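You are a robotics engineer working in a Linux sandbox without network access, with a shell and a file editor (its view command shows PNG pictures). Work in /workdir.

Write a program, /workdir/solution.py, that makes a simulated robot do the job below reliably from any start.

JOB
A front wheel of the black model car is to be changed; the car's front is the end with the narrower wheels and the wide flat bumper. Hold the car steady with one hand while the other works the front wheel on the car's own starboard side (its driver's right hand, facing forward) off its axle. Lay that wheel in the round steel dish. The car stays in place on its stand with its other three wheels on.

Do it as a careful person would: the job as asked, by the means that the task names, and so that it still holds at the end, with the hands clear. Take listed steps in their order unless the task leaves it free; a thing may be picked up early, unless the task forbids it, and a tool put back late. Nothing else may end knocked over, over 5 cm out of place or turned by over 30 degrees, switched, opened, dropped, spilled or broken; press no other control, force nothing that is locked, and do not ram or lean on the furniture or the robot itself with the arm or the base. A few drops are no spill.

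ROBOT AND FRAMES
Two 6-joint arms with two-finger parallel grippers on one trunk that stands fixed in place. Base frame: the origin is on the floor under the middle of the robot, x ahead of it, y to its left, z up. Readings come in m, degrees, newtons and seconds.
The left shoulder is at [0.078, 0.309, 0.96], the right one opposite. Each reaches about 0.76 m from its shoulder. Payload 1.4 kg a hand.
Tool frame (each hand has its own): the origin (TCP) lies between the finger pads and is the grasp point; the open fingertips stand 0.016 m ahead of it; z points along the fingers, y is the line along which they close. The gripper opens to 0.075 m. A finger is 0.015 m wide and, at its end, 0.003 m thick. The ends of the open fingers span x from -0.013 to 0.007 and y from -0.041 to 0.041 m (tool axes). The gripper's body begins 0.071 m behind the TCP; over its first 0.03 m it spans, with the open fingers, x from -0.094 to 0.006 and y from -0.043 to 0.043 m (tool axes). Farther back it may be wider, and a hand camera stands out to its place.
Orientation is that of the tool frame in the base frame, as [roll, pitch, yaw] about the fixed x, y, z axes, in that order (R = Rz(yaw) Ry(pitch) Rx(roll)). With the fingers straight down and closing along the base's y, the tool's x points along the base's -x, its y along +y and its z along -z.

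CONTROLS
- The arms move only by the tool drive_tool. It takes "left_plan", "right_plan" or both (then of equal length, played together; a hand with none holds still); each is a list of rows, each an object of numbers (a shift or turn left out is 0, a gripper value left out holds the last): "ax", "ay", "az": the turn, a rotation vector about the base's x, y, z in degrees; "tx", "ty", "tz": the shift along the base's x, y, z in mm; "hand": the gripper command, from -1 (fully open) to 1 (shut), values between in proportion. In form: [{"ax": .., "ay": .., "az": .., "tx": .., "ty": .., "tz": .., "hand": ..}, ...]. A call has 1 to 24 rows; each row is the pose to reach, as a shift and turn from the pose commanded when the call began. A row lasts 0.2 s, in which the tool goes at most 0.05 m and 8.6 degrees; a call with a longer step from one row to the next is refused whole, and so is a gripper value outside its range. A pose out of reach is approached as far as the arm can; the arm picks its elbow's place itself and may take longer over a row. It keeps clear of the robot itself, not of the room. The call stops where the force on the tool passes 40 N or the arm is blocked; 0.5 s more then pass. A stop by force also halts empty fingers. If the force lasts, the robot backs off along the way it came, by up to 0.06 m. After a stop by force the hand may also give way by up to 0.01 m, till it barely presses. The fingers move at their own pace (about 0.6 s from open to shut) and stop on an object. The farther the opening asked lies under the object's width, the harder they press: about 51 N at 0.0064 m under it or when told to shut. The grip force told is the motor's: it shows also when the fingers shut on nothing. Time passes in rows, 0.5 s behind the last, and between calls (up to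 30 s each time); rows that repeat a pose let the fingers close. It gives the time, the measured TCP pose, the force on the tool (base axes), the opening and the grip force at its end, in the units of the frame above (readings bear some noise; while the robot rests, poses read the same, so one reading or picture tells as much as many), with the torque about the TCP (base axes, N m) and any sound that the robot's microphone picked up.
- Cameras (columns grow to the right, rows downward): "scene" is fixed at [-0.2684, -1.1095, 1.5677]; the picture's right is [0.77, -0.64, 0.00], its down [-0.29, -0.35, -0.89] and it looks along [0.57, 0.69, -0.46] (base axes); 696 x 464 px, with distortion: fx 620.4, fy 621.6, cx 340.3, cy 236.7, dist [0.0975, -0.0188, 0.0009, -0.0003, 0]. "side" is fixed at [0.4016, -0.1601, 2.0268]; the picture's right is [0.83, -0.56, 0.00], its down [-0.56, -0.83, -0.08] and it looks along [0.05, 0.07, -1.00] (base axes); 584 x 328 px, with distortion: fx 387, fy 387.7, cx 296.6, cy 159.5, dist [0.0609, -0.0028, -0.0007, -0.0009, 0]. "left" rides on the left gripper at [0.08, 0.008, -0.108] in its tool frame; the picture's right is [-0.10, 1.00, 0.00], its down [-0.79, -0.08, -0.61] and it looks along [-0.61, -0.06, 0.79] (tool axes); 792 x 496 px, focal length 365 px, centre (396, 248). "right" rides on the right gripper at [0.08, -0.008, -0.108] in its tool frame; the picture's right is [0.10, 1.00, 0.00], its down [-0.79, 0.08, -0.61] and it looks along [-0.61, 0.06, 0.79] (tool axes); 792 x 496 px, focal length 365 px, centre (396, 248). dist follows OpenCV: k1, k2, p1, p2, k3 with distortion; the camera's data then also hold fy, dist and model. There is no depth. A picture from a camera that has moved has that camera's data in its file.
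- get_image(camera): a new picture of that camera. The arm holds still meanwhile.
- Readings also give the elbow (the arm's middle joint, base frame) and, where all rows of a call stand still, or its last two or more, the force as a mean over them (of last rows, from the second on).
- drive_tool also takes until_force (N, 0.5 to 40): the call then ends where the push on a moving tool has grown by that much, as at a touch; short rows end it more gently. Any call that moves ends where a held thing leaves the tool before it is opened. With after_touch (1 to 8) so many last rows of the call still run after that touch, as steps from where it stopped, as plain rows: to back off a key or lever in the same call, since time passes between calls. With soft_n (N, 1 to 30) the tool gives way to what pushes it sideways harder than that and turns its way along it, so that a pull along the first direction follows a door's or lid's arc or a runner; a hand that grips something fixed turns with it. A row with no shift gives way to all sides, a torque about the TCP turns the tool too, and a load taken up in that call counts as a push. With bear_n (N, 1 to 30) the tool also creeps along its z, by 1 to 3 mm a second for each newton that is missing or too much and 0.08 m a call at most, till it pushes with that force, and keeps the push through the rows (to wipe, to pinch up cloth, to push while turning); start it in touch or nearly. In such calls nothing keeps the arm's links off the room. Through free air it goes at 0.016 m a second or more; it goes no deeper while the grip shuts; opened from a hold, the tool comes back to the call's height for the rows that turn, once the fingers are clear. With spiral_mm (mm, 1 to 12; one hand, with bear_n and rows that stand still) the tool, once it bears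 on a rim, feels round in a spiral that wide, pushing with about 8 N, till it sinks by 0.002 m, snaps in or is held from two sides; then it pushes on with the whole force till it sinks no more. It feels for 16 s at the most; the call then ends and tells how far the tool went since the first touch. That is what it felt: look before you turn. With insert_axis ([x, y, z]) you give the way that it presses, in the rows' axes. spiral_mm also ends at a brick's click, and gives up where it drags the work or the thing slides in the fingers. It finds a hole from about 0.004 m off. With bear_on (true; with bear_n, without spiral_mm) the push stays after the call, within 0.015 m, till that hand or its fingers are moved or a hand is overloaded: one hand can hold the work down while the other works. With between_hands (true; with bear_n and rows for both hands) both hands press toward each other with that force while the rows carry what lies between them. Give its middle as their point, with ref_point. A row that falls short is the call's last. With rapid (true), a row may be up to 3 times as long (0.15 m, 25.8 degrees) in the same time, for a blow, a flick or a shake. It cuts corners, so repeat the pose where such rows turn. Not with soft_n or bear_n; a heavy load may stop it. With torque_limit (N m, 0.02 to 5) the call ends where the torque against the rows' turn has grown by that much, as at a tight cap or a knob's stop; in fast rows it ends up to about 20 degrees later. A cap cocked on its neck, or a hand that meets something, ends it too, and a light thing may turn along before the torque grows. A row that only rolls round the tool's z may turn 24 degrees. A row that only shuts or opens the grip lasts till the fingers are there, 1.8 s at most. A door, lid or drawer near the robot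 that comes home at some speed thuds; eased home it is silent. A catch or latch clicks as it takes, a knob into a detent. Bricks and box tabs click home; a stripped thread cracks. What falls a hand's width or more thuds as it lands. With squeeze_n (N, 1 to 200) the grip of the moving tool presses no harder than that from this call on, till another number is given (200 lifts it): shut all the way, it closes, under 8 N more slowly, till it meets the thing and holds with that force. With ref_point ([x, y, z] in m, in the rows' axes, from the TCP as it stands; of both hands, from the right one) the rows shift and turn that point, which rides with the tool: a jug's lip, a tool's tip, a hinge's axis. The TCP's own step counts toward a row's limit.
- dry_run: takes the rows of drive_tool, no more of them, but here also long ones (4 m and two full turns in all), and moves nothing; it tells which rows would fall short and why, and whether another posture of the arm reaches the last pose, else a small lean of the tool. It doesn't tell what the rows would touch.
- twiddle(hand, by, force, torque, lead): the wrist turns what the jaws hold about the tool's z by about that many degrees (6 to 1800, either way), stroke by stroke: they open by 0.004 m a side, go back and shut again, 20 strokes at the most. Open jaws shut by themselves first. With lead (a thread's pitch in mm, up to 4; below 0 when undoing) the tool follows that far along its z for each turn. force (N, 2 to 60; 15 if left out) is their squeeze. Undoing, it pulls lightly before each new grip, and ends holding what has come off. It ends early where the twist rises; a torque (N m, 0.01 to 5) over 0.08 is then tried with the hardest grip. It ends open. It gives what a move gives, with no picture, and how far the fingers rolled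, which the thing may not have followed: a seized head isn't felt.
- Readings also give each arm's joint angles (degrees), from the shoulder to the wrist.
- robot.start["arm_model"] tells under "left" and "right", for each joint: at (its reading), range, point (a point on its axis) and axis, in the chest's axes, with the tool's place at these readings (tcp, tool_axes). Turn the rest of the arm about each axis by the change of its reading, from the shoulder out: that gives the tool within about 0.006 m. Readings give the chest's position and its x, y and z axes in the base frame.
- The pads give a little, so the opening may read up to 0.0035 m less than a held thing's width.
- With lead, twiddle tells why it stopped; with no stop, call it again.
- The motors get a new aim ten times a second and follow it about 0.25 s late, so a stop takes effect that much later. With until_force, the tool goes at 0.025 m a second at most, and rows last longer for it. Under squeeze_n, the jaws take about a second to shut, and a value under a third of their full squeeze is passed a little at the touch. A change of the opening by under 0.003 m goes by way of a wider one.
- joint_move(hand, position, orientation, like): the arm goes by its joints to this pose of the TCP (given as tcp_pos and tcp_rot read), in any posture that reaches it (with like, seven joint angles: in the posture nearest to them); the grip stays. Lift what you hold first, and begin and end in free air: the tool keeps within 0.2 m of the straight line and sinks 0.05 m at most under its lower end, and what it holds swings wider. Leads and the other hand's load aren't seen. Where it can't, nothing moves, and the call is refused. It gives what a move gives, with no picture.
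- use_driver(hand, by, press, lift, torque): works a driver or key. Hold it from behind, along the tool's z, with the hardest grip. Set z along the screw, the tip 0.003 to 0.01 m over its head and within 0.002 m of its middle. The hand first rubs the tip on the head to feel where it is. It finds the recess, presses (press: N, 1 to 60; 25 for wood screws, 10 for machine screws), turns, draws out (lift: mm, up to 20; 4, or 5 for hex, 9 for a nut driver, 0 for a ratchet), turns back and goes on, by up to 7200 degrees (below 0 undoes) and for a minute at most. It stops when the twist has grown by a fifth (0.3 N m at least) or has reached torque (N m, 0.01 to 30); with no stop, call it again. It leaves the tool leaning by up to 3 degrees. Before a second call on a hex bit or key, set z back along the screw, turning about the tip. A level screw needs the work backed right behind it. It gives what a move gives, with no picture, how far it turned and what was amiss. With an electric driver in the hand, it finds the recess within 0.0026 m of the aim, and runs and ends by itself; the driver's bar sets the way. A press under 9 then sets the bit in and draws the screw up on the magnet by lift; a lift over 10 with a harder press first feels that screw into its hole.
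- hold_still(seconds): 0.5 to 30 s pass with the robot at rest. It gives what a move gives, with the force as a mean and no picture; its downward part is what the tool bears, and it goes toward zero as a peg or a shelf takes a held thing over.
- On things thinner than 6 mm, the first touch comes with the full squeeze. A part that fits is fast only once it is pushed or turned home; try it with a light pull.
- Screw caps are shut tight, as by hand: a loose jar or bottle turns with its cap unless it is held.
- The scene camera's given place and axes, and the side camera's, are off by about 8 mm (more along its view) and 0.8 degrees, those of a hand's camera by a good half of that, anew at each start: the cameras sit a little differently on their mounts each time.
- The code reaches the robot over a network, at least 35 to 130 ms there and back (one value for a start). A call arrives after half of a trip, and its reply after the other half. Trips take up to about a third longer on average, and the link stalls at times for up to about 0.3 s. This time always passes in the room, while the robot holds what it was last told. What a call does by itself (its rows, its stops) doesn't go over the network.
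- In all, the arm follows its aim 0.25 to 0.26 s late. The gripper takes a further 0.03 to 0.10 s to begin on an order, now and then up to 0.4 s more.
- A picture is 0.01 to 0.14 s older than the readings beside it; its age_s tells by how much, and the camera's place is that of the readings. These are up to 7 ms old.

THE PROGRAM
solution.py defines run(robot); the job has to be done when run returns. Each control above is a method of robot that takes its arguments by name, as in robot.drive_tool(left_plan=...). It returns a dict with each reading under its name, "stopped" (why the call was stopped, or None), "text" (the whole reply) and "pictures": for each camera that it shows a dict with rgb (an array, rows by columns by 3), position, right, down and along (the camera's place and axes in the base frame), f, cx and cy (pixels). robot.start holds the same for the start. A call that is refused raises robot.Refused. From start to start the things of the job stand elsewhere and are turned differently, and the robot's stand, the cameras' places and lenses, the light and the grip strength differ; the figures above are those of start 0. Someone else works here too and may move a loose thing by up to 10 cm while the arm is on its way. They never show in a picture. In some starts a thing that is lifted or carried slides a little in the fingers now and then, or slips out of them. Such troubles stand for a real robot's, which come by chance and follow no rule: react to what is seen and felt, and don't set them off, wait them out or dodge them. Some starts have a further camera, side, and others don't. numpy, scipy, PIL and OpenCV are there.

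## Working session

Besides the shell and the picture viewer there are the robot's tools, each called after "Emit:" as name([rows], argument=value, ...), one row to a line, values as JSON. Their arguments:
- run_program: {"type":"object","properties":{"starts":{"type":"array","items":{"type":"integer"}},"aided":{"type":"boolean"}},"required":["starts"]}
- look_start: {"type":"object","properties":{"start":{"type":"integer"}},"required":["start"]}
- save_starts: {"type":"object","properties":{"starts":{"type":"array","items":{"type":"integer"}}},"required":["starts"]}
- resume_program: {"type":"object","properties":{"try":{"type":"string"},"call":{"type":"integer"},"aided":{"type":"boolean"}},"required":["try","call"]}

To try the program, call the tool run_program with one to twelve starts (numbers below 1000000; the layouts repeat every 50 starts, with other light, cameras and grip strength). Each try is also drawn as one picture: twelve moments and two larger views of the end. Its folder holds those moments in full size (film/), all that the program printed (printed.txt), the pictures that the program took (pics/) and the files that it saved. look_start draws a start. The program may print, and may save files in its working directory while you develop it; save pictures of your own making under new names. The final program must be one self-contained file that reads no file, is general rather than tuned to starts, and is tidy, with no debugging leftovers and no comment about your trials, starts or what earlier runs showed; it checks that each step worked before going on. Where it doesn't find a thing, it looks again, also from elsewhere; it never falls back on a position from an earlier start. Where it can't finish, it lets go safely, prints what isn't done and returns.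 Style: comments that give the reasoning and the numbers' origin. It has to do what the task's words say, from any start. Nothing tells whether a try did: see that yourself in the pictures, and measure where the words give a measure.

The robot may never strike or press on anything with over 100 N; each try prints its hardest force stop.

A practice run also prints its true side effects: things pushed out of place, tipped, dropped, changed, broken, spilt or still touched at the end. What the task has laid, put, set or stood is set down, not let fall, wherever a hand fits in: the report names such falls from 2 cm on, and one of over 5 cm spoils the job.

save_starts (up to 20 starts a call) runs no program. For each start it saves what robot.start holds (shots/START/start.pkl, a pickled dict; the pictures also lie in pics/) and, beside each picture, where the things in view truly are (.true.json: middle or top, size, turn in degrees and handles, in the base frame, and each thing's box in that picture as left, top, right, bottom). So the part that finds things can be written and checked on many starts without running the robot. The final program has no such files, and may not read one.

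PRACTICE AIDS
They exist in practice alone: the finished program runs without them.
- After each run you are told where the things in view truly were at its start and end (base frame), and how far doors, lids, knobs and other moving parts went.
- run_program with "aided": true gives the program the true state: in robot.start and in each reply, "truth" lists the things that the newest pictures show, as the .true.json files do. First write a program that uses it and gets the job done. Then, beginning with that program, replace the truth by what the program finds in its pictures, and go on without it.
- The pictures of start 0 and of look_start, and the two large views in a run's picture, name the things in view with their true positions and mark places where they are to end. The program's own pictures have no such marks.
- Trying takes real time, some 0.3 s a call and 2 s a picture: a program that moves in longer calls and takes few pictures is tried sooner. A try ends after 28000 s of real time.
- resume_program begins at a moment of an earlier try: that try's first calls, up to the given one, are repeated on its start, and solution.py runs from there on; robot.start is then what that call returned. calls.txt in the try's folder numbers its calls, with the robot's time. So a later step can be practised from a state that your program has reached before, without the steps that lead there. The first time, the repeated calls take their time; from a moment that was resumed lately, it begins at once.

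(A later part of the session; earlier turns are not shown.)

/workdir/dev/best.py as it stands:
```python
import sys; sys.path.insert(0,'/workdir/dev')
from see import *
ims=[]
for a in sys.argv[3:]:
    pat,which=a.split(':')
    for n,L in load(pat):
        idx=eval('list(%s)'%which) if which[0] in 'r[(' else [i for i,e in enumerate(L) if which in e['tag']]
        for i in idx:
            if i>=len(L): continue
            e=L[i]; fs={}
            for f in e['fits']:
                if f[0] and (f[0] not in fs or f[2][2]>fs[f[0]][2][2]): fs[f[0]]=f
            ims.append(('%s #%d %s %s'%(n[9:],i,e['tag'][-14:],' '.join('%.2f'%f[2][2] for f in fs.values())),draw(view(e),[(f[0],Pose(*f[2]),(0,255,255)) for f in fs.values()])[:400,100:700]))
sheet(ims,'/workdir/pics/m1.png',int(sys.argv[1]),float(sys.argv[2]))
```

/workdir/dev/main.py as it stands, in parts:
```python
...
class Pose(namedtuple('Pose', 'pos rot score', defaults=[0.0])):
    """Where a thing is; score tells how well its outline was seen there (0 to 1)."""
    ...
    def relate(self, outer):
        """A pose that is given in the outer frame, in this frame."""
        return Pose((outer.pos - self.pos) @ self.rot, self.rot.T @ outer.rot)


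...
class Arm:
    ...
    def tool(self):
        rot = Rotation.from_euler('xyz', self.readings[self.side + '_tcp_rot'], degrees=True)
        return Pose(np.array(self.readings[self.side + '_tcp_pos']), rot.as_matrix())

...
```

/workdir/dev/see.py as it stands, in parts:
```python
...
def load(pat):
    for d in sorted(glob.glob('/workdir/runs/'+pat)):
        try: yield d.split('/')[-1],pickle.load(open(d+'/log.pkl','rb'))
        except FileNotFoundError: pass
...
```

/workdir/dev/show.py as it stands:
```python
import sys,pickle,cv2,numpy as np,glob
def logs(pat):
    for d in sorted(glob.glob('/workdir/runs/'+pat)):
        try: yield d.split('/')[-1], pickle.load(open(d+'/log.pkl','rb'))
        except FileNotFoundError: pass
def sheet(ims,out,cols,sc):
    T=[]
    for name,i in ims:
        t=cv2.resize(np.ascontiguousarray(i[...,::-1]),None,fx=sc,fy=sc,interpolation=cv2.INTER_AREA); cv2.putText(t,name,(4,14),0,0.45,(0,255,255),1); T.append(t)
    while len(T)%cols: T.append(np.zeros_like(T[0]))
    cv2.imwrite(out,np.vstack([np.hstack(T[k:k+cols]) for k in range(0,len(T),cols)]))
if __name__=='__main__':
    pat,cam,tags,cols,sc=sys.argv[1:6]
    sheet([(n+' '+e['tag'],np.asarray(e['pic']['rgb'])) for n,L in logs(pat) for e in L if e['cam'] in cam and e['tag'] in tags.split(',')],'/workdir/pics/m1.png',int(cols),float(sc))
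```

Emit:
run_program(starts=[313,317,341,347,319,322,325], aided=true)

```text
start 313: the program ran to its end; ended at 231 s after 158 calls; force stops 0; side effects: none; picture: runs/044_start313/film.png
truly, at the start (base frame, m): model car middle [0.584, 0.119, 0.936], turned -90.0 degrees; right front axle middle [0.472, 0.003, 0.896], turned to -0.0 degrees (shut 0.0, open 360.0); steel parts dish middle [0.697, -0.356, 0.871], turned 75.0 degrees; pack A connector middle [0.493, 0.134, 0.907], turned to -0.0 degrees (shut 0.0, open 40.0); right rear battery strap middle [0.493, 0.183, 0.896], turned -90.0 degrees; right battery plug middle [0.494, 0.11, 0.907], turned 3.0 degrees; rear wheel middle [0.462, 0.294, 0.901], turned -86.0 degrees; battery pack middle [0.488, 0.148, 0.9], turned -87.0 degrees; right front battery strap middle [0.499, 0.09, 0.895], turned -90.0 degrees; black battery lead middle [0.5, 0.079, 0.909]; pinion gear middle [0.523, 0.218, 0.91], turned to -0.0 degrees (shut 0.0, open 360.0); front wheel middle [0.478, 0.003, 0.896], turned -86.0 degrees; spur gear middle [0.518, 0.251, 0.906], turned to 0.0 degrees (shut 0.0, open 360.0); pliers middle [0.496, -0.127, 0.857], turned -153.0 degrees; right steering knuckle middle [0.484, 0.003, 0.896], turned to 0.0 degrees (shut -14.0, open 14.0); pliers handle middle [0.489, -0.158, 0.858], turned to 0.0 degrees (shut 0.0, open 32.0)
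truly, at the end (base frame, m): model car middle [0.585, 0.119, 0.936], turned -90.0 degrees; right front axle middle [0.474, 0.002, 0.896], turned to 1.0 degrees (shut 0.0, open 360.0); steel parts dish middle [0.697, -0.356, 0.871], turned 75.0 degrees; pack A connector middle [0.494, 0.134, 0.907], turned to -0.0 degrees (shut 0.0, open 40.0); right rear battery strap middle [0.493, 0.182, 0.896], turned -90.0 degrees; right battery plug middle [0.495, 0.109, 0.907], turned 4.0 degrees; red battery lead middle [0.495, 0.078, 0.908]; right rear axle middle [0.459, 0.293, 0.901], turned to 1.0 degrees (shut 0.0, open 360.0); battery pack middle [0.489, 0.147, 0.9], turned -86.0 degrees; rear wheel middle [0.462, 0.293, 0.901], turned -86.0 degrees; black battery lead middle [0.502, 0.078, 0.909]; right front battery strap middle [0.5, 0.089, 0.895], turned -90.0 degrees; pinion gear middle [0.524, 0.217, 0.91], turned to 5.6 degrees (shut 0.0, open 360.0); spur gear middle [0.518, 0.251, 0.906], turned to -1.9 degrees (shut 0.0, open 360.0); right steering knuckle middle [0.485, 0.002, 0.896], turned to -0.5 degrees (shut -14.0, open 14.0); cooling fan middle [0.573, 0.135, 0.916], turned to 0.0 degrees (shut 0.0, open 360.0)
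truly, parts that move: right front axle turns from 0 (shut) to 360 (open) degrees: -0 at the start, -1.2 to 1.3 on the way, 1 at the end; pack A connector turns from 0 (shut) to 40 (open) degrees: -0 at the start, -0 to -0 on the way, -0 at the end; pinion gear turns from 0 (shut) to 360 (open) degrees: -0 at the start, -0 to 5.6 on the way, 5.6 at the end; spur gear turns from 0 (shut) to 360 (open) degrees: 0 at the start, -1.9 to 0 on the way, -1.9 at the end; right steering knuckle turns from -14 (shut) to 14 (open) degrees: 0 at the start, -0.5 to 0.4 on the way, -0.5 at the end; pliers handle turns from 0 (shut) to 32 (open) degrees: 0 at the start, 0 to 0 on the way, 0 at the end; car power switch slides from 0 (shut) to 4 (open) mm: 0 at the start, 0 to 0 on the way, 0 at the end; cooling fan turns from 0 (shut) to 360 (open) degrees: 0 at the start, 0 to 0 on the way, 0 at the end
!! 54.4 right take_over_bench/travel [] stopped in row 3 (right hand): the held thing left the tool; the commanded pose is now the measured one thud, thud
Setback: the right arm was stopped: stopped in row 3 (right hand): the held thing left the tool; the commanded pose is now the measured one.
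Setback: the wheel is not to be seen.
Setback: the wheel is not to be seen.
Setback: the wheel is not to be seen.
Setback: the wheel is not to be seen.
Not done: the wheel is not in the dish.

start 317: the program crashed; ended at 66 s after 50 calls; force stops 0; side effects: none; picture: runs/044_start317/film.png
truly, at the start (base frame, m): model car middle [0.584, 0.069, 0.936], turned -90.0 degrees; right front axle middle [0.472, -0.047, 0.896], turned to -0.0 degrees (shut 0.0, open 360.0); steel parts dish middle [0.688, -0.385, 0.871], turned -72.0 degrees; right rear axle middle [0.458, 0.244, 0.901], turned to -0.0 degrees (shut 0.0, open 360.0); rear wheel middle [0.462, 0.244, 0.901], turned -86.0 degrees; right rear battery strap middle [0.493, 0.133, 0.896], turned -90.0 degrees; pack A connector middle [0.493, 0.084, 0.907], turned to -0.0 degrees (shut 0.0, open 40.0); battery pack middle [0.488, 0.098, 0.9], turned -86.0 degrees; right battery plug middle [0.494, 0.06, 0.907], turned 4.0 degrees; pinion gear middle [0.523, 0.168, 0.91], turned to -0.0 degrees (shut 0.0, open 360.0); spur gear middle [0.518, 0.201, 0.906], turned to 0.0 degrees (shut 0.0, open 360.0); right front battery strap middle [0.499, 0.04, 0.895], turned -90.0 degrees; front wheel middle [0.478, -0.047, 0.896], turned -86.0 degrees; right steering knuckle middle [0.484, -0.047, 0.896], turned to 0.0 degrees (shut -14.0, open 14.0); pliers middle [0.496, -0.177, 0.857], turned -153.0 degrees; body clip middle [0.531, -0.096, 0.914], turned -65.0 degrees
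truly, at the end (base frame, m): model car middle [0.586, 0.069, 0.936], turned -89.0 degrees; right front axle middle [0.475, -0.05, 0.896], turned to -0.2 degrees (shut 0.0, open 360.0); steel parts dish middle [0.688, -0.385, 0.871], turned -72.0 degrees; body clip middle [0.535, -0.098, 0.914], turned -65.0 degrees; front wheel middle [0.504, -0.089, 0.915], turned -60.0 degrees; right body post middle [0.539, -0.096, 0.909], turned to 0.0 degrees (shut -90.0, open 90.0); wire offcut middle [0.518, -0.121, 0.85], turned -86.0 degrees; right steering knuckle middle [0.487, -0.049, 0.896], turned to 0.9 degrees (shut -14.0, open 14.0); pliers middle [0.496, -0.177, 0.857], turned -153.0 degrees; pliers handle middle [0.489, -0.208, 0.858], turned to 0.0 degrees (shut 0.0, open 32.0); body clip middle [0.628, -0.087, 0.914], turned -144.0 degrees; left body post middle [0.63, -0.091, 0.909], turned to 0.0 degrees (shut -90.0, open 90.0); black battery lead middle [0.503, 0.027, 0.909]; red battery lead middle [0.497, 0.027, 0.908]; car power switch middle [0.542, 0.035, 0.915], slid to 0.0 (shut 0.0, open 0.004); right front battery strap middle [0.501, 0.038, 0.895], turned -89.0 degrees
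truly, parts that move: right front axle turns from 0 (shut) to 360 (open) degrees: -0 at the start, -0.2 to -0 on the way, -0.2 at the end; right rear axle turns from 0 (shut) to 360 (open) degrees: -0 at the start, -0 to -0 on the way, -0 at the end; pack A connector turns from 0 (shut) to 40 (open) degrees: -0 at the start, -0 to -0 on the way, -0 at the end; pinion gear turns from 0 (shut) to 360 (open) degrees: -0 at the start, -0 to -0 on the way, -0 at the end; spur gear turns from 0 (shut) to 360 (open) degrees: 0 at the start, 0 to 0 on the way, 0 at the end; right steering knuckle turns from -14 (shut) to 14 (open) degrees: 0 at the start, 0 to 1.5 on the way, 0.9 at the end; right body post turns from -90 (shut) to 90 (open) degrees: -0 at the start, -0 to -0 on the way, 0 at the end; pliers handle turns from 0 (shut) to 32 (open) degrees: 0 at the start, 0 to 0 on the way, 0 at the end
drop 0 at 4 of 8
Traceback (most recent call last):
  File "solution.py", line 875, in run
    try: _run(_Robot(robot))
         ~~~~^^^^^^^^^^^^^^^
  File "solution.py", line 825, in run
    job.attempt()
    ~~~~~~~~~~~^^
  File "solution.py", line 771, in attempt
    lay_in_dish(self.right, self.dish)
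    ~~~~~~~~~~~^^^^^^^^^^^^^^^^^^^^^^^
  File "solution.py", line 684, in lay_in_dish
    expected, dish = dish, sight_dish(arm, dish)
                           ~~~~~~~~~~^^^^^^^^^^^
  File "solution.py", line 648, in sight_dish
    bring_over(arm, dish.pos + shift, height, short=height + DISH_DEPTH)
    ~~~~~~~~~~^^^^^^^^^^^^^^^^^^^^^^^^^^^^^^^^^^^^^^^^^^^^^^^^^^^^^^^^^^
  File "solution.py", line 629, in bring_over
    axis = arm.held.rot @ X
           ^^^^^^^^^^^^
AttributeError: 'NoneType' object has no attribute 'rot'

start 341: the program crashed; ended at 72 s after 59 calls; force stops 0; side effects: none; picture: runs/044_start341/film.png
truly, at the start (base frame, m): model car middle [0.634, 0.019, 0.936], turned -90.0 degrees; right front axle middle [0.522, -0.098, 0.896], turned to -0.0 degrees (shut 0.0, open 360.0); steel parts dish middle [0.655, -0.466, 0.871], turned 108.0 degrees; right rear axle middle [0.508, 0.194, 0.901], turned to -0.0 degrees (shut 0.0, open 360.0); rear wheel middle [0.512, 0.194, 0.901], turned -86.0 degrees; front wheel middle [0.528, -0.097, 0.896], turned -86.0 degrees; right rear battery strap middle [0.543, 0.083, 0.896], turned -90.0 degrees; right steering knuckle middle [0.534, -0.097, 0.896], turned to 0.0 degrees (shut -14.0, open 14.0); pack A connector middle [0.543, 0.034, 0.907], turned to -0.0 degrees (shut 0.0, open 40.0); battery pack middle [0.538, 0.048, 0.9], turned -87.0 degrees; spur gear middle [0.568, 0.151, 0.906], turned to 0.0 degrees (shut 0.0, open 360.0); pliers middle [0.546, -0.227, 0.857], turned -153.0 degrees; right battery plug middle [0.544, 0.01, 0.907], turned 3.0 degrees; pinion gear middle [0.573, 0.118, 0.91], turned to -0.0 degrees (shut 0.0, open 360.0); body clip middle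 [0.581, -0.146, 0.914], turned -65.0 degrees; red battery lead middle [0.544, -0.021, 0.908]
truly, at the end (base frame, m): model car middle [0.637, 0.018, 0.936], turned -89.0 degrees; right front axle middle [0.526, -0.1, 0.896], turned to -1.3 degrees (shut 0.0, open 360.0); steel parts dish middle [0.655, -0.466, 0.871], turned 108.0 degrees; body clip middle [0.585, -0.148, 0.914], turned -65.0 degrees; right body post middle [0.59, -0.147, 0.909], turned to 0.0 degrees (shut -90.0, open 90.0); pliers handle middle [0.539, -0.258, 0.858], turned to 0.0 degrees (shut 0.0, open 32.0); pliers middle [0.546, -0.227, 0.857], turned -153.0 degrees; body clip middle [0.678, -0.137, 0.914], turned -144.0 degrees; left body post middle [0.68, -0.142, 0.909], turned to 0.0 degrees (shut -90.0, open 90.0); front wheel middle [0.677, -0.272, 0.883], turned 145.0 degrees; right steering knuckle middle [0.537, -0.099, 0.896], turned to 1.8 degrees (shut -14.0, open 14.0); hex driver middle [0.74, -0.284, 0.859], turned 1.0 degrees; black battery lead middle [0.553, -0.023, 0.909]; left steering knuckle middle [0.729, -0.085, 0.896], turned to 1.8 degrees (shut -14.0, open 14.0); red battery lead middle [0.547, -0.024, 0.908]; car power switch middle [0.592, -0.015, 0.915], slid to -0.0 (shut 0.0, open 0.004)
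truly, parts that move: right front axle turns from 0 (shut) to 360 (open) degrees: -0 at the start, -1.4 to 0.1 on the way, -1.3 at the end; right rear axle turns from 0 (shut) to 360 (open) degrees: -0 at the start, -0 to -0 on the way, -0 at the end; right steering knuckle turns from -14 (shut) to 14 (open) degrees: 0 at the start, 0 to 1.8 on the way, 1.8 at the end; pack A connector turns from 0 (shut) to 40 (open) degrees: -0 at the start, -0 to -0 on the way, -0 at the end; spur gear turns from 0 (shut) to 360 (open) degrees: 0 at the start, 0 to 0 on the way, 0 at the end; pinion gear turns from 0 (shut) to 360 (open) degrees: -0 at the start, -0 to -0 on the way, -0 at the end; pliers handle turns from 0 (shut) to 32 (open) degrees: 0 at the start, 0 to 0 on the way, 0 at the end; right body post turns from -90 (shut) to 90 (open) degrees: -0 at the start, -0 to -0 on the way, 0 at the end
drop 0 at 5 of 7
Traceback (most recent call last):
  File "solution.py", line 875, in run
    try: _run(_Robot(robot))
         ~~~~^^^^^^^^^^^^^^^
  File "solution.py", line 825, in run
    job.attempt()
    ~~~~~~~~~~~^^
  File "solution.py", line 771, in attempt
    lay_in_dish(self.right, self.dish)
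    ~~~~~~~~~~~^^^^^^^^^^^^^^^^^^^^^^^
  File "solution.py", line 684, in lay_in_dish
    expected, dish = dish, sight_dish(arm, dish)
                           ~~~~~~~~~~^^^^^^^^^^^
  File "solution.py", line 648, in sight_dish
    bring_over(arm, dish.pos + shift, height, short=height + DISH_DEPTH)
    ~~~~~~~~~~^^^^^^^^^^^^^^^^^^^^^^^^^^^^^^^^^^^^^^^^^^^^^^^^^^^^^^^^^^
  File "solution.py", line 629, in bring_over
    axis = arm.held.rot @ X
           ^^^^^^^^^^^^
AttributeError: 'NoneType' object has no attribute 'rot'

start 347: the program crashed; ended at 67 s after 48 calls; force stops 0; side effects: none; picture: runs/044_start347/film.png
truly, at the start (base frame, m): model car middle [0.634, 0.069, 0.936], turned -90.0 degrees; right front axle middle [0.522, -0.048, 0.896], turned to -0.0 degrees (shut 0.0, open 360.0); steel parts dish middle [0.679, -0.482, 0.871], turned -85.0 degrees; rear wheel middle [0.512, 0.244, 0.901], turned -86.0 degrees; right rear battery strap middle [0.543, 0.133, 0.896], turned -90.0 degrees; pack A connector middle [0.543, 0.084, 0.907], turned to -0.0 degrees (shut 0.0, open 40.0); right battery plug middle [0.544, 0.06, 0.907], turned 3.0 degrees; battery pack middle [0.538, 0.098, 0.9], turned -87.0 degrees; red battery lead middle [0.544, 0.029, 0.908]; right front battery strap middle [0.549, 0.04, 0.895], turned -90.0 degrees; pinion gear middle [0.573, 0.168, 0.91], turned to -0.0 degrees (shut 0.0, open 360.0); black battery lead middle [0.55, 0.029, 0.909]; spur gear middle [0.568, 0.201, 0.906], turned to 0.0 degrees (shut 0.0, open 360.0); front wheel middle [0.528, -0.047, 0.896], turned -86.0 degrees; right steering knuckle middle [0.534, -0.047, 0.896], turned to 0.0 degrees (shut -14.0, open 14.0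); pliers middle [0.546, -0.177, 0.857], turned -153.0 degrees
truly, at the end (base frame, m): model car middle [0.636, 0.068, 0.936], turned -90.0 degrees; right front axle middle [0.524, -0.049, 0.896], turned to 0.0 degrees (shut 0.0, open 360.0); steel parts dish middle [0.679, -0.482, 0.871], turned -85.0 degrees; front wheel middle [0.622, -0.189, 0.874], turned -53.0 degrees; body clip middle [0.584, -0.097, 0.914], turned -65.0 degrees; right body post middle [0.588, -0.096, 0.909], turned to -0.0 degrees (shut -90.0, open 90.0); pliers handle middle [0.539, -0.208, 0.858], turned to -0.0 degrees (shut 0.0, open 32.0); pliers middle [0.546, -0.177, 0.857], turned -152.0 degrees; left body post middle [0.679, -0.091, 0.909], turned to -0.0 degrees (shut -90.0, open 90.0); body clip middle [0.677, -0.087, 0.914], turned -144.0 degrees; hex driver middle [0.739, -0.233, 0.859], turned 1.0 degrees; right steering knuckle middle [0.536, -0.048, 0.896], turned to -0.1 degrees (shut -14.0, open 14.0); left steering knuckle middle [0.727, -0.035, 0.896], turned to -0.1 degrees (shut -14.0, open 14.0); front wheel middle [0.733, -0.035, 0.896], turned 94.0 degrees; left front axle middle [0.739, -0.034, 0.896], turned to -0.0 degrees (shut 0.0, open 360.0); black battery lead middle [0.552, 0.027, 0.909]
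truly, parts that move: right front axle turns from 0 (shut) to 360 (open) degrees: -0 at the start, -0 to -0 on the way, 0 at the end; pack A connector turns from 0 (shut) to 40 (open) degrees: -0 at the start, -0 to -0 on the way, -0 at the end; pinion gear turns from 0 (shut) to 360 (open) degrees: -0 at the start, -0 to -0 on the way, -0 at the end; spur gear turns from 0 (shut) to 360 (open) degrees: 0 at the start, 0 to 0 on the way, 0 at the end; right steering knuckle turns from -14 (shut) to 14 (open) degrees: 0 at the start, -0.1 to 0 on the way, -0.1 at the end; pliers handle turns from 0 (shut) to 32 (open) degrees: 0 at the start, 0 to 0 on the way, -0 at the end; right body post turns from -90 (shut) to 90 (open) degrees: -0 at the start, -0 to -0 on the way, -0 at the end; right rear axle turns from 0 (shut) to 360 (open) degrees: -0 at the start, -0 to -0 on the way, -0 at the end
drop 0 at 6 of 7
Traceback (most recent call last):
  File "solution.py", line 875, in run
    try: _run(_Robot(robot))
         ~~~~^^^^^^^^^^^^^^^
  File "solution.py", line 825, in run
    job.attempt()
    ~~~~~~~~~~~^^
  File "solution.py", line 771, in attempt
    lay_in_dish(self.right, self.dish)
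    ~~~~~~~~~~~^^^^^^^^^^^^^^^^^^^^^^^
  File "solution.py", line 684, in lay_in_dish
    expected, dish = dish, sight_dish(arm, dish)
                           ~~~~~~~~~~^^^^^^^^^^^
  File "solution.py", line 648, in sight_dish
    bring_over(arm, dish.pos + shift, height, short=height + DISH_DEPTH)
    ~~~~~~~~~~^^^^^^^^^^^^^^^^^^^^^^^^^^^^^^^^^^^^^^^^^^^^^^^^^^^^^^^^^^
  File "solution.py", line 629, in bring_over
    axis = arm.held.rot @ X
           ^^^^^^^^^^^^
AttributeError: 'NoneType' object has no attribute 'rot'

start 319: the program crashed; ended at 68 s after 49 calls; force stops 0; side effects: none; picture: runs/044_start319/film.png
truly, at the start (base frame, m): model car middle [0.584, 0.069, 0.936], turned -90.0 degrees; steel parts dish middle [0.578, -0.362, 0.871], turned 90.0 degrees; rear wheel middle [0.462, 0.244, 0.901], turned -86.0 degrees; right rear battery strap middle [0.493, 0.133, 0.896], turned -90.0 degrees; pack A connector middle [0.493, 0.084, 0.907], turned to -0.0 degrees (shut 0.0, open 40.0); front wheel middle [0.478, -0.047, 0.896], turned -86.0 degrees; right battery plug middle [0.494, 0.06, 0.907], turned 3.0 degrees; battery pack middle [0.488, 0.098, 0.9], turned -87.0 degrees; pliers middle [0.496, -0.177, 0.857], turned -153.0 degrees; pinion gear middle [0.523, 0.168, 0.91], turned to -0.0 degrees (shut 0.0, open 360.0); spur gear middle [0.518, 0.201, 0.906], turned to 0.0 degrees (shut 0.0, open 360.0); right front battery strap middle [0.499, 0.04, 0.895], turned -90.0 degrees; body clip middle [0.531, -0.096, 0.914], turned -65.0 degrees; pliers handle middle [0.489, -0.208, 0.858], turned to 0.0 degrees (shut 0.0, open 32.0); right body post middle [0.535, -0.095, 0.909], turned to -0.0 degrees (shut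 -90.0, open 90.0); cooling fan middle [0.572, 0.086, 0.916], turned to 0.0 degrees (shut 0.0, open 360.0)
truly, at the end (base frame, m): model car middle [0.587, 0.068, 0.936], turned -89.0 degrees; right front axle middle [0.476, -0.05, 0.896], turned to -0.1 degrees (shut 0.0, open 360.0); steel parts dish middle [0.578, -0.362, 0.871], turned 90.0 degrees; front wheel middle [0.586, -0.274, 0.885], turned -2.0 degrees; body clip middle [0.535, -0.098, 0.914], turned -65.0 degrees; right body post middle [0.54, -0.096, 0.909], turned to -0.0 degrees (shut -90.0, open 90.0); hex driver middle [0.689, -0.233, 0.859], turned 1.0 degrees; left body post middle [0.63, -0.091, 0.909], turned to 0.0 degrees (shut -90.0, open 90.0); body clip middle [0.628, -0.087, 0.914], turned -144.0 degrees; pliers handle middle [0.489, -0.208, 0.858], turned to 0.0 degrees (shut 0.0, open 32.0); pliers middle [0.496, -0.177, 0.857], turned -153.0 degrees; right steering knuckle middle [0.487, -0.049, 0.896], turned to -0.1 degrees (shut -14.0, open 14.0); nylon spacer middle [0.723, -0.286, 0.852], turned -86.0 degrees; left steering knuckle middle [0.679, -0.035, 0.896], turned to -0.1 degrees (shut -14.0, open 14.0); front wheel middle [0.684, -0.034, 0.896], turned 94.0 degrees; left front axle middle [0.69, -0.034, 0.896], turned to 0.1 degrees (shut 0.0, open 360.0)
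truly, parts that move: pack A connector turns from 0 (shut) to 40 (open) degrees: -0 at the start, -0 to -0 on the way, -0 at the end; pinion gear turns from 0 (shut) to 360 (open) degrees: -0 at the start, -0 to -0 on the way, -0 at the end; spur gear turns from 0 (shut) to 360 (open) degrees: 0 at the start, 0 to 0 on the way, 0 at the end; pliers handle turns from 0 (shut) to 32 (open) degrees: 0 at the start, 0 to 0 on the way, 0 at the end; right body post turns from -90 (shut) to 90 (open) degrees: -0 at the start, -0 to -0 on the way, -0 at the end; cooling fan turns from 0 (shut) to 360 (open) degrees: 0 at the start, 0 to 0 on the way, 0 at the end; right front axle turns from 0 (shut) to 360 (open) degrees: -0 at the start, -0.1 to -0 on the way, -0.1 at the end; right rear axle turns from 0 (shut) to 360 (open) degrees: -0 at the start, -0 to -0 on the way, -0 at the end
drop 0 at 8 of 8
Traceback (most recent call last):
  File "solution.py", line 875, in run
    try: _run(_Robot(robot))
         ~~~~^^^^^^^^^^^^^^^
  File "solution.py", line 825, in run
    job.attempt()
    ~~~~~~~~~~~^^
  File "solution.py", line 771, in attempt
    lay_in_dish(self.right, self.dish)
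    ~~~~~~~~~~~^^^^^^^^^^^^^^^^^^^^^^^
  File "solution.py", line 684, in lay_in_dish
    expected, dish = dish, sight_dish(arm, dish)
                           ~~~~~~~~~~^^^^^^^^^^^
  File "solution.py", line 648, in sight_dish
    bring_over(arm, dish.pos + shift, height, short=height + DISH_DEPTH)
    ~~~~~~~~~~^^^^^^^^^^^^^^^^^^^^^^^^^^^^^^^^^^^^^^^^^^^^^^^^^^^^^^^^^^
  File "solution.py", line 629, in bring_over
    axis = arm.held.rot @ X
           ^^^^^^^^^^^^
AttributeError: 'NoneType' object has no attribute 'rot'

start 322: the program ran to its end; ended at 209 s after 151 calls; force stops 0; side effects: none; picture: runs/044_start322/film.png
truly, at the start (base frame, m): model car middle [0.584, 0.019, 0.936], turned -90.0 degrees; right front axle middle [0.472, -0.097, 0.896], turned to -0.0 degrees (shut 0.0, open 360.0); steel parts dish middle [0.553, -0.465, 0.871], turned -29.0 degrees; front wheel middle [0.478, -0.097, 0.896], turned -86.0 degrees; right steering knuckle middle [0.484, -0.097, 0.896], turned to 0.0 degrees (shut -14.0, open 14.0); right rear axle middle [0.458, 0.194, 0.901], turned to -0.0 degrees (shut 0.0, open 360.0); rear wheel middle [0.462, 0.194, 0.901], turned -86.0 degrees; pliers middle [0.496, -0.227, 0.857], turned -153.0 degrees; body clip middle [0.531, -0.146, 0.914], turned -65.0 degrees; right rear battery strap middle [0.493, 0.083, 0.896], turned -90.0 degrees; pack A connector middle [0.493, 0.034, 0.907], turned to -0.0 degrees (shut 0.0, open 40.0); pliers handle middle [0.489, -0.258, 0.858], turned to 0.0 degrees (shut 0.0, open 32.0); right body post middle [0.535, -0.145, 0.909], turned to -0.0 degrees (shut -90.0, open 90.0); red battery lead middle [0.494, -0.021, 0.908]; battery pack middle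 [0.488, 0.048, 0.9], turned -87.0 degrees; right battery plug middle [0.494, 0.01, 0.907], turned 3.0 degrees
truly, at the end (base frame, m): model car middle [0.586, 0.019, 0.936], turned -90.0 degrees; right front axle middle [0.474, -0.099, 0.896], turned to -0.1 degrees (shut 0.0, open 360.0); steel parts dish middle [0.553, -0.465, 0.871], turned -29.0 degrees; rear wheel middle [0.462, 0.192, 0.901], turned -86.0 degrees; spur gear middle [0.518, 0.15, 0.906], turned to 0.3 degrees (shut 0.0, open 360.0); right rear battery strap middle [0.494, 0.081, 0.896], turned -90.0 degrees; pinion gear middle [0.524, 0.117, 0.91], turned to -0.7 degrees (shut 0.0, open 360.0); pack A connector middle [0.494, 0.033, 0.907], turned to -0.0 degrees (shut 0.0, open 40.0); battery pack middle [0.489, 0.047, 0.9], turned -86.0 degrees; right battery plug middle [0.496, 0.008, 0.907], turned 4.0 degrees; red battery lead middle [0.496, -0.023, 0.908]; right front battery strap middle [0.5, -0.012, 0.895], turned -90.0 degrees; black battery lead middle [0.502, -0.023, 0.909]; front wheel middle [0.551, -0.462, 0.881], turned -172.0 degrees; car power switch middle [0.541, -0.014, 0.915], slid to 0.0 (shut 0.0, open 0.004); pliers handle middle [0.489, -0.258, 0.858], turned to 0.0 degrees (shut 0.0, open 32.0)
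truly, parts that move: right front axle turns from 0 (shut) to 360 (open) degrees: -0 at the start, -0.1 to -0 on the way, -0.1 at the end; right steering knuckle turns from -14 (shut) to 14 (open) degrees: 0 at the start, -0.1 to 0.1 on the way, -0.1 at the end; right rear axle turns from 0 (shut) to 360 (open) degrees: -0 at the start, -0 to -0 on the way, -0 at the end; pack A connector turns from 0 (shut) to 40 (open) degrees: -0 at the start, -0 to -0 on the way, -0 at the end; pliers handle turns from 0 (shut) to 32 (open) degrees: 0 at the start, 0 to 0 on the way, 0 at the end; right body post turns from -90 (shut) to 90 (open) degrees: -0 at the start, -0 to -0 on the way, 0 at the end; spur gear turns from 0 (shut) to 360 (open) degrees: 0 at the start, 0 to 0.3 on the way, 0.3 at the end; pinion gear turns from 0 (shut) to 360 (open) degrees: -0 at the start, -0.7 to -0 on the way, -0.7 at the end
drop 1 at 11 of 16
Setback: the wheel slipped out of the jaws.
Setback: a finger pushes the wheel ahead of it.
Setback: a finger pushes the wheel ahead of it.
Setback: a finger pushes the wheel ahead of it.
The starboard front wheel is off the car and lies in the dish.

start 325: the program ran to its end; ended at 149 s after 114 calls; force stops 0; side effects: none; picture: runs/044_start325/film.png
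truly, at the start (base frame, m): model car middle [0.534, 0.119, 0.936], turned -90.0 degrees; right front axle middle [0.422, 0.003, 0.896], turned to -0.0 degrees (shut 0.0, open 360.0); steel parts dish middle [0.474, -0.369, 0.871], turned 14.0 degrees; right rear battery strap middle [0.443, 0.183, 0.896], turned -90.0 degrees; pack A connector middle [0.443, 0.134, 0.907], turned to -0.0 degrees (shut 0.0, open 40.0); right battery plug middle [0.444, 0.11, 0.907], turned 4.0 degrees; rear wheel middle [0.412, 0.294, 0.901], turned -86.0 degrees; battery pack middle [0.438, 0.148, 0.9], turned -86.0 degrees; right front battery strap middle [0.449, 0.09, 0.895], turned -90.0 degrees; pinion gear middle [0.473, 0.218, 0.91], turned to -0.0 degrees (shut 0.0, open 360.0); spur gear middle [0.468, 0.251, 0.906], turned to 0.0 degrees (shut 0.0, open 360.0); pliers middle [0.446, -0.127, 0.857], turned -153.0 degrees; front wheel middle [0.428, 0.003, 0.896], turned -86.0 degrees; car power switch middle [0.49, 0.087, 0.915], slid to 0.0 (shut 0.0, open 0.004); pliers handle middle [0.439, -0.158, 0.858], turned to 0.0 degrees (shut 0.0, open 32.0); body clip middle [0.481, -0.046, 0.914], turned -65.0 degrees
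truly, at the end (base frame, m): model car middle [0.536, 0.118, 0.936], turned -89.0 degrees; right front axle middle [0.425, 0.0, 0.896], turned to -0.3 degrees (shut 0.0, open 360.0); steel parts dish middle [0.474, -0.369, 0.871], turned 14.0 degrees; pack A connector middle [0.444, 0.132, 0.907], turned to -0.0 degrees (shut 0.0, open 40.0); right rear battery strap middle [0.444, 0.181, 0.896], turned -89.0 degrees; red battery lead middle [0.446, 0.077, 0.907]; battery pack middle [0.439, 0.146, 0.9], turned -86.0 degrees; black battery lead middle [0.452, 0.077, 0.909]; pinion gear middle [0.474, 0.216, 0.91], turned to -1.7 degrees (shut 0.0, open 360.0); right front battery strap middle [0.45, 0.088, 0.895], turned -89.0 degrees; rear wheel middle [0.412, 0.292, 0.901], turned -86.0 degrees; spur gear middle [0.468, 0.25, 0.906], turned to 0.6 degrees (shut 0.0, open 360.0); front wheel middle [0.47, -0.368, 0.881], turned -83.0 degrees; car power switch middle [0.492, 0.085, 0.915], slid to 0.0 (shut 0.0, open 0.004); right steering knuckle middle [0.436, 0.001, 0.896], turned to 0.1 degrees (shut -14.0, open 14.0); car stand middle [0.523, 0.117, 0.863], turned -89.0 degrees
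truly, parts that move: right front axle turns from 0 (shut) to 360 (open) degrees: -0 at the start, -0.3 to -0 on the way, -0.3 at the end; pack A connector turns from 0 (shut) to 40 (open) degrees: -0 at the start, -0 to -0 on the way, -0 at the end; pinion gear turns from 0 (shut) to 360 (open) degrees: -0 at the start, -1.7 to -0 on the way, -1.7 at the end; spur gear turns from 0 (shut) to 360 (open) degrees: 0 at the start, 0 to 0.6 on the way, 0.6 at the end; car power switch slides from 0 (shut) to 4 (open) mm: 0 at the start, 0 to 0 on the way, 0 at the end; pliers handle turns from 0 (shut) to 32 (open) degrees: 0 at the start, 0 to 0 on the way, 0 at the end; right body post turns from -90 (shut) to 90 (open) degrees: -0 at the start, -0 to -0 on the way, -0 at the end; cooling fan turns from 0 (shut) to 360 (open) degrees: 0 at the start, 0 to 0 on the way, 0 at the end
drop 1 at 9 of 13
Setback: the wheel slipped out of the jaws.
Setback: the wheel is not to be seen.
The starboard front wheel is off the car and lies in the dish.
```

```bash
cd /workdir && cp dev/main.py solution.py && cat dev/see.py | head -40; cat > dev/t_held.py <<'E'
import sys; sys.path.insert(0,'/workdir/dev')
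from see import *
for pat in sys.argv[1:]:
    for n,L in load(pat):
        out=[]
        g=[e for e in L if e['tag']=='grip_wheel'][-1:]+[e for e in L if 'look_past_wheel' in e['tag']][:3]
        for e in g:
            s=e['state']; tool=Pose(np.array(s['right_tcp_pos']),Rotation.from_euler('xyz',s['right_tcp_rot'],degrees=True).as_matrix())
            h=tool.relate(Pose(*e['fits'][0][2])); out.append('%s %.2f'%((h.pos*1000).round(1),e['fits'][0][2][2]))
        print(n,' | '.join(out))
E
python dev/t_held.py '038_*' '040_*' '041_*' '044_*'
python - <<'E'
import sys; sys.path.insert(0,'/workdir/dev')
from see import *
ims=[]
for n,L in load('041_start3[12][23]'):
    e=[e for e in L if e['tag']=='pull_wheel'][0]
    im=cv2.imdecode(e['pic']['png'],1)[150:496,:400]
    ims.append((n,np.uint8(255*(im/255.)**0.45)))
sheet(ims,'/workdir/pics/m1.png',2,1.6)
E
```

```text
import sys,pickle,glob; sys.path.insert(0,'/workdir/dev')
import main as M
from main import *
from show import sheet
def load(pat):
    for d in sorted(glob.glob('/workdir/runs/'+pat)):
        try: yield d.split('/')[-1],pickle.load(open(d+'/log.pkl','rb'))
        except FileNotFoundError: pass
def tool(e):
    s,c=e['state'],e['cam']; return Pose(np.array(s[c+'_tcp_pos']),Rotation.from_euler('xyz',s[c+'_tcp_rot'],degrees=True).as_matrix())
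def view(e):
    v=View(dict(e['pic'],rgb=cv2.imdecode(e['pic']['png'],1)),e.get('mount',ORIGIN)); v.rgb=cv2.imdecode(e['pic']['png'],1)
    if e['cam'] in ('left','right'):
        f=FINGER+Y*e['state'][e['cam']+'_width']/2
        for s in (f,f*[1,-1,1],PALM): v.hide(tool(e).at(s))
    return v
def truth(e,name):
    return [t for t in e['truth'] or [] if t['name']==name]
def draw(v,fits):
    im=(255*(v.rgb/255.)**0.7).astype(np.uint8)
    for name,pose,col in fits:
        for c,_,n in getattr(M,name):
            for u in v.project(pose.at(v.outline(c,pose,max(n,40))[0])):
                if np.abs(u).max()<2000: cv2.circle(im,tuple((u*16).astype(int).tolist()),18,col,-1,cv2.LINE_AA,4)
    return im
if __name__=='__main__':
    ims=[]
    for a in sys.argv[3:]:
        pat,which=a.split(':')
        for n,L in load(pat):
            for i,e in enumerate(L):
                if str(i) in which.split(',') or any(w in e['tag'] for w in which.split(',') if not w.isdigit()):
                    ims.append(('%s #%d %s'%(n,i,' '.join('%.2f'%f[2][2] for f in e['fits'][-3:])),draw(view(e),[(f[0],Pose(*f[2]),(0,255,255)) for f in e['fits'] if f[0]])[:400,100:700]))
    sheet(ims,'/workdir/pics/m1.png',int(sys.argv[1]),float(sys.argv[2]))
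038_start300 [-2.3 -0.6 12. ] 0.62 | [-4.6 -1.2 21.7] 0.79 | [-4.3 -1.4 21.6] 0.80 | [-4.1 -1.1 21.8] 0.63
038_start301 [-2.7 -0.2 12. ] 0.63 | [-1.8  2.  12.1] 0.82 | [-1.5  1.9 11.5] 0.85 | [-1.4  1.4 11.3] 0.66
038_start304 [-0.6 -0.3 10.2] 0.61 | [-1.1 -1.1 10.6] 0.81 | [-1.8 -1.5 10.1] 0.81 | [-1.5 -1.7 10.1] 0.73
038_start305 [-3.7 -1.7 14.1] 0.57 | [-1.8  1.  15.1] 0.78 | [-1.5  1.1 13.7] 0.79 | [-1.1  1.3 13.4] 0.70
038_start308 [-2.3  0.5 10.5] 0.53 | [-1.1  1.8 10.6] 0.84 | [-1.6  1.8 10.6] 0.83 | [-1.4  1.5 10.5] 0.69
038_start309 [-3.1 -1.  10.8] 0.64 | [-2.5 -0.   8.9] 0.85 | [-2.3 -1.   8.4] 0.85 | [-2.7 -0.3  8.6] 0.70
038_start310 [-3.4  0.7  9.9] 0.67 | [-2.4  0.9 10.3] 0.86 | [-2.8  0.7 12.2] 0.82 | [-1.9  0.5 10.7] 0.68
038_start311 [-2.  -1.2 11.2] 0.61
038_start312 [-2.2 -1.1 10. ] 0.61
038_start314 [-2.5 -0.7 10.2] 0.65 | [-0.5  2.1  9.5] 0.88 | [-0.3  2.3  9.3] 0.83 | [-0.7  2.3  9.5] 0.74
038_start316 [-2.  -0.6 10.6] 0.64 | [-1.7  1.2 11.1] 0.83 | [-1.1  1.  10.6] 0.85 | [-1.9  2.  12.7] 0.75
038_start318 [-1.3  0.9 10.6] 0.63 | [-1.7  2.7 11.9] 0.79 | [-1.1  2.5 12.3] 0.80 | [-1.8  2.7 11.8] 0.72
040_start302 [-2.2 -0.4 10.1] 0.61 | [-0.8  1.8 10. ] 0.87 | [-0.7  2.  10.2] 0.85 | [-0.6  1.8  9.9] 0.73
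040_start305 [-2.3 -0.2 12.2] 0.58 | [-1.4  1.2 12.4] 0.77 | [-0.9  1.2 11.7] 0.79 | [-0.6  1.3 11. ] 0.74
040_start311 [-0.6 -0.3  7.2] 0.50 | [-3.2  2.5 10.8] 0.81 | [-3.2  2.   9.6] 0.86 | [-3.5  1.8 10.3] 0.75
040_start312 [-2.6 -1.6 10.5] 0.61 | [-2.7  3.   8.4] 0.71 | [-2.5  2.5  9. ] 0.72 | [-2.3  2.4  8.7] 0.64
041_start313 [-2.6  0.4 10.1] 0.68 | [-0.8  1.4  9.8] 0.77 | [-0.6  1.   9.7] 0.71 | [-1.   0.7  9.8] 0.59
041_start317 [-3.2 -0.1 10.4] 0.66 | [-2.   0.7  8.8] 0.74 | [-1.6  0.7  8.8] 0.72 | [-1.4  0.8  8.2] 0.58
041_start319 [-2.8 -0.7 11.5] 0.59 | [-3.2  2.8  9.9] 0.74 | [-3.   2.8  9.5] 0.73 | [-2.8  2.8  9.6] 0.55
041_start321 [-1.7  0.9 10.5] 0.63 | [-1.1  2.1  9. ] 0.71 | [0.3 1.3 9.1] 0.68 | [-0.2  1.4  8.5] 0.59
041_start322 [-3.2  0.1  9.9] 0.63 | [-3.5 -2.7  8.7] 0.76 | [-3.2 -2.5  8.5] 0.73 | [-3.1 -2.8  8.4] 0.55
041_start325 [-2.8  1.4 11.5] 0.61 | [-3.1 -1.3 10.4] 0.70 | [-2.8 -1.2 10.5] 0.76 | [-2.2 -0.9 10.6] 0.57
041_start341 [-3.5  0.4 12.2] 0.63 | [-3.  -0.9 10.6] 0.76 | [-2.8 -0.7 10.1] 0.69 | [-2.9 -0.9 10.3] 0.56
041_start347 [-1.5 -0.1 11.8] 0.65 | [-1.   1.7 11. ] 0.77 | [-0.3  1.7 10.5] 0.72 | [-0.5  1.5 10.7] 0.57
044_start313 [-0.8 -0.  11.6] 0.66
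044_start317 [-3.  -1.  11.1] 0.63
044_start319 [-1.8 -0.5  9.9] 0.60
044_start322 [-2.6 -0.5  9.4] 0.66 | [ 5.6 -1.8 17.2] 0.45 | [ 6.  -2.3 17.4] 0.41 | [ 5.4 -3.  20.9] 0.33
044_start325 [-3.6  1.3 10.2] 0.61 | [ 0.1  0.2 10.8] 0.67 | [-0.6  0.6 10.7] 0.74 | [-0.2  0.2 10.6] 0.76
044_start341 [-3.9 -0.8 10.7] 0.65
044_start347 [-2.4  1.2  9.3] 0.62
```

View /workdir/pics/m1.png

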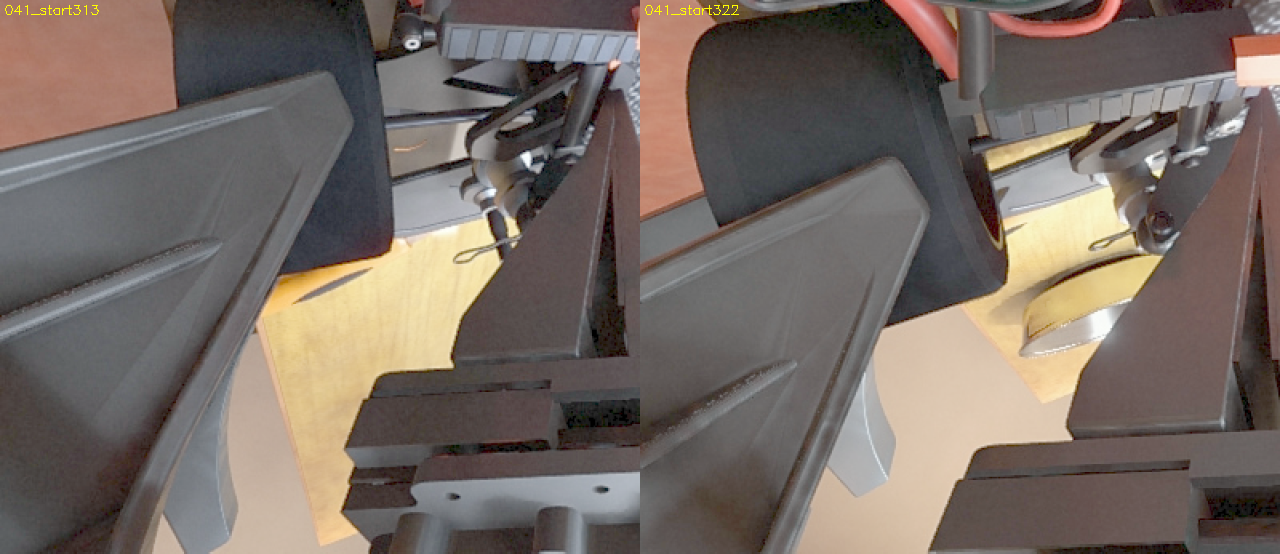

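```bash
cd /workdir && grep "pick_up" runs/044_start322/notes.txt | grep -v "#1[56] " | sed -E 's/ q\[[^]]*\]//' | cut -c1-170 | head -24; python dev/best.py 5 0.45 '044_start322:range(14,29)' '044_start325:range(14,24)'
```

```text
82.7 r pick_up/travel d[182, -2, -100] -> [0.5091, -0.3995, 1.012] F[-11.3, 2.0, -6.2] w0.0749 
88.5 r pick_up/travel d[47, -19, -40] -> [0.5577, -0.4181, 0.9676] F[6.8, -1.9, 2.3] w0.0749 
91.9 r pick_up/grip_wheel/settle/travel d[7, 0, -39] -> [0.5642, -0.4184, 0.9335] F[6.2, -2.9, 1.7] w0.0749 
92.7 r pick_up/grip_wheel/settle/nudge d[0, 1, -4] -> [0.5639, -0.4187, 0.9311] F[2.2, -0.4, 1.3] w0.0749 
93.6 r pick_up/grip_wheel/settle/nudge d[0, 1, -2] -> [0.564, -0.4185, 0.928] F[-4.3, -0.2, 0.3] w0.0749 
    #17 pick_up/grip_wheel LOOSE_WHEEL [ 0.5826 -0.423   0.8804] 0.68 d[  4.  -2. -11.] r[ 1.1  6.3 78.7]
94.7 r pick_up/grip_wheel/settle/travel d[4, -1, -10] -> [0.5681, -0.4201, 0.9212] F[-7.8, 2.4, -0.5] w0.0749 
95.5 r pick_up/grip_wheel/settle/nudge d[0, 0, -3] -> [0.5693, -0.42, 0.9198] F[1.0, -0.6, 1.1] w0.0749 
96.3 r pick_up/grip_wheel/settle/nudge d[-1, 0, -2] -> [0.5694, -0.4199, 0.9188] F[0.3, -1.7, 2.2] w0.0749 
97.2 r pick_up/grip_wheel/settle/nudge d[-1, 0, -1] -> [0.5702, -0.4206, 0.9166] F[5.5, -1.5, 1.8] w0.0749 
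98.1 r pick_up/grip_wheel/settle/nudge d[-2, 1, 1] -> [0.5705, -0.4205, 0.9155] F[4.3, -2.4, 1.7] w0.0749 
    #18 pick_up/grip_wheel LOOSE_WHEEL [ 0.5841 -0.4246  0.8786] 0.64 d[ 2. -2. -2.] r[-0.7  7.8 76.2]
109.9 r pick_up/travel d[179, -1, -102] -> [0.5032, -0.4024, 1.0104] F[-11.4, 0.9, -6.0] w0.0749 
    #21 pick_up/look_past_car LOOSE_WHEEL [ 0.6069 -0.4197  0.8666] 0.64 d[18. -5.  8.] r[ 3.4 78.3 -1.1]
    #21 pick_up/look_past_car LOOSE_WHEEL [ 0.5819 -0.422   0.8916] 0.84 d[-7. -7. 17.] r[-1.8 -3.9  3.1]
    #21 pick_up/look_past_car LOOSE_WHEEL [ 0.5837 -0.4236  0.8932] 0.88 d[-5. -8. 18.] r[-15.4  42.3  56.7]
    #21 pick_up/look_past_car LOOSE_WHEEL [ 0.5886 -0.4223  0.8856] 0.74 d[-1. -7. 11.] r[ 23.6 -24.2 120.2]
    #21 pick_up/look_past_car LOOSE_WHEEL [ 0.5933 -0.4222  0.8838] 0.71 d[ 4. -7.  9.] r[ 21.1  -2.1 141. ]
116.0 r pick_up/travel d[51, -14, -38] -> [0.5558, -0.4142, 0.9671] F[7.4, -2.2, 1.7] w0.0749 
    #22 pick_up/look_past_car LOOSE_WHEEL [ 0.6004 -0.4504  0.8531] 0.57 d[ 17. -27.  -5.] r[26.6 68.3  5.9]
    #22 pick_up/look_past_car LOOSE_WHEEL [ 0.5952 -0.4445  0.8577] 0.57 d[ 11. -21. -17.] r[-10.2  10.5 -20.4]
    #22 pick_up/look_past_car LOOSE_WHEEL [ 0.5755 -0.4191  0.8926] 0.74 d[-8.  5. 17.] r[10.8 12.7 78.9]
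    #22 pick_up/look_past_car LOOSE_WHEEL [ 0.5779 -0.4227  0.8866] 0.73 d[-6.  1. 11.] r[ 6.2  4.5 79.3]
    #22 pick_up/look_past_car LOOSE_WHEEL [ 0.5954 -0.4449  0.8572] 0.58 d[ 12. -21. -18.] r[ 13.9   3.1 157.3]
```

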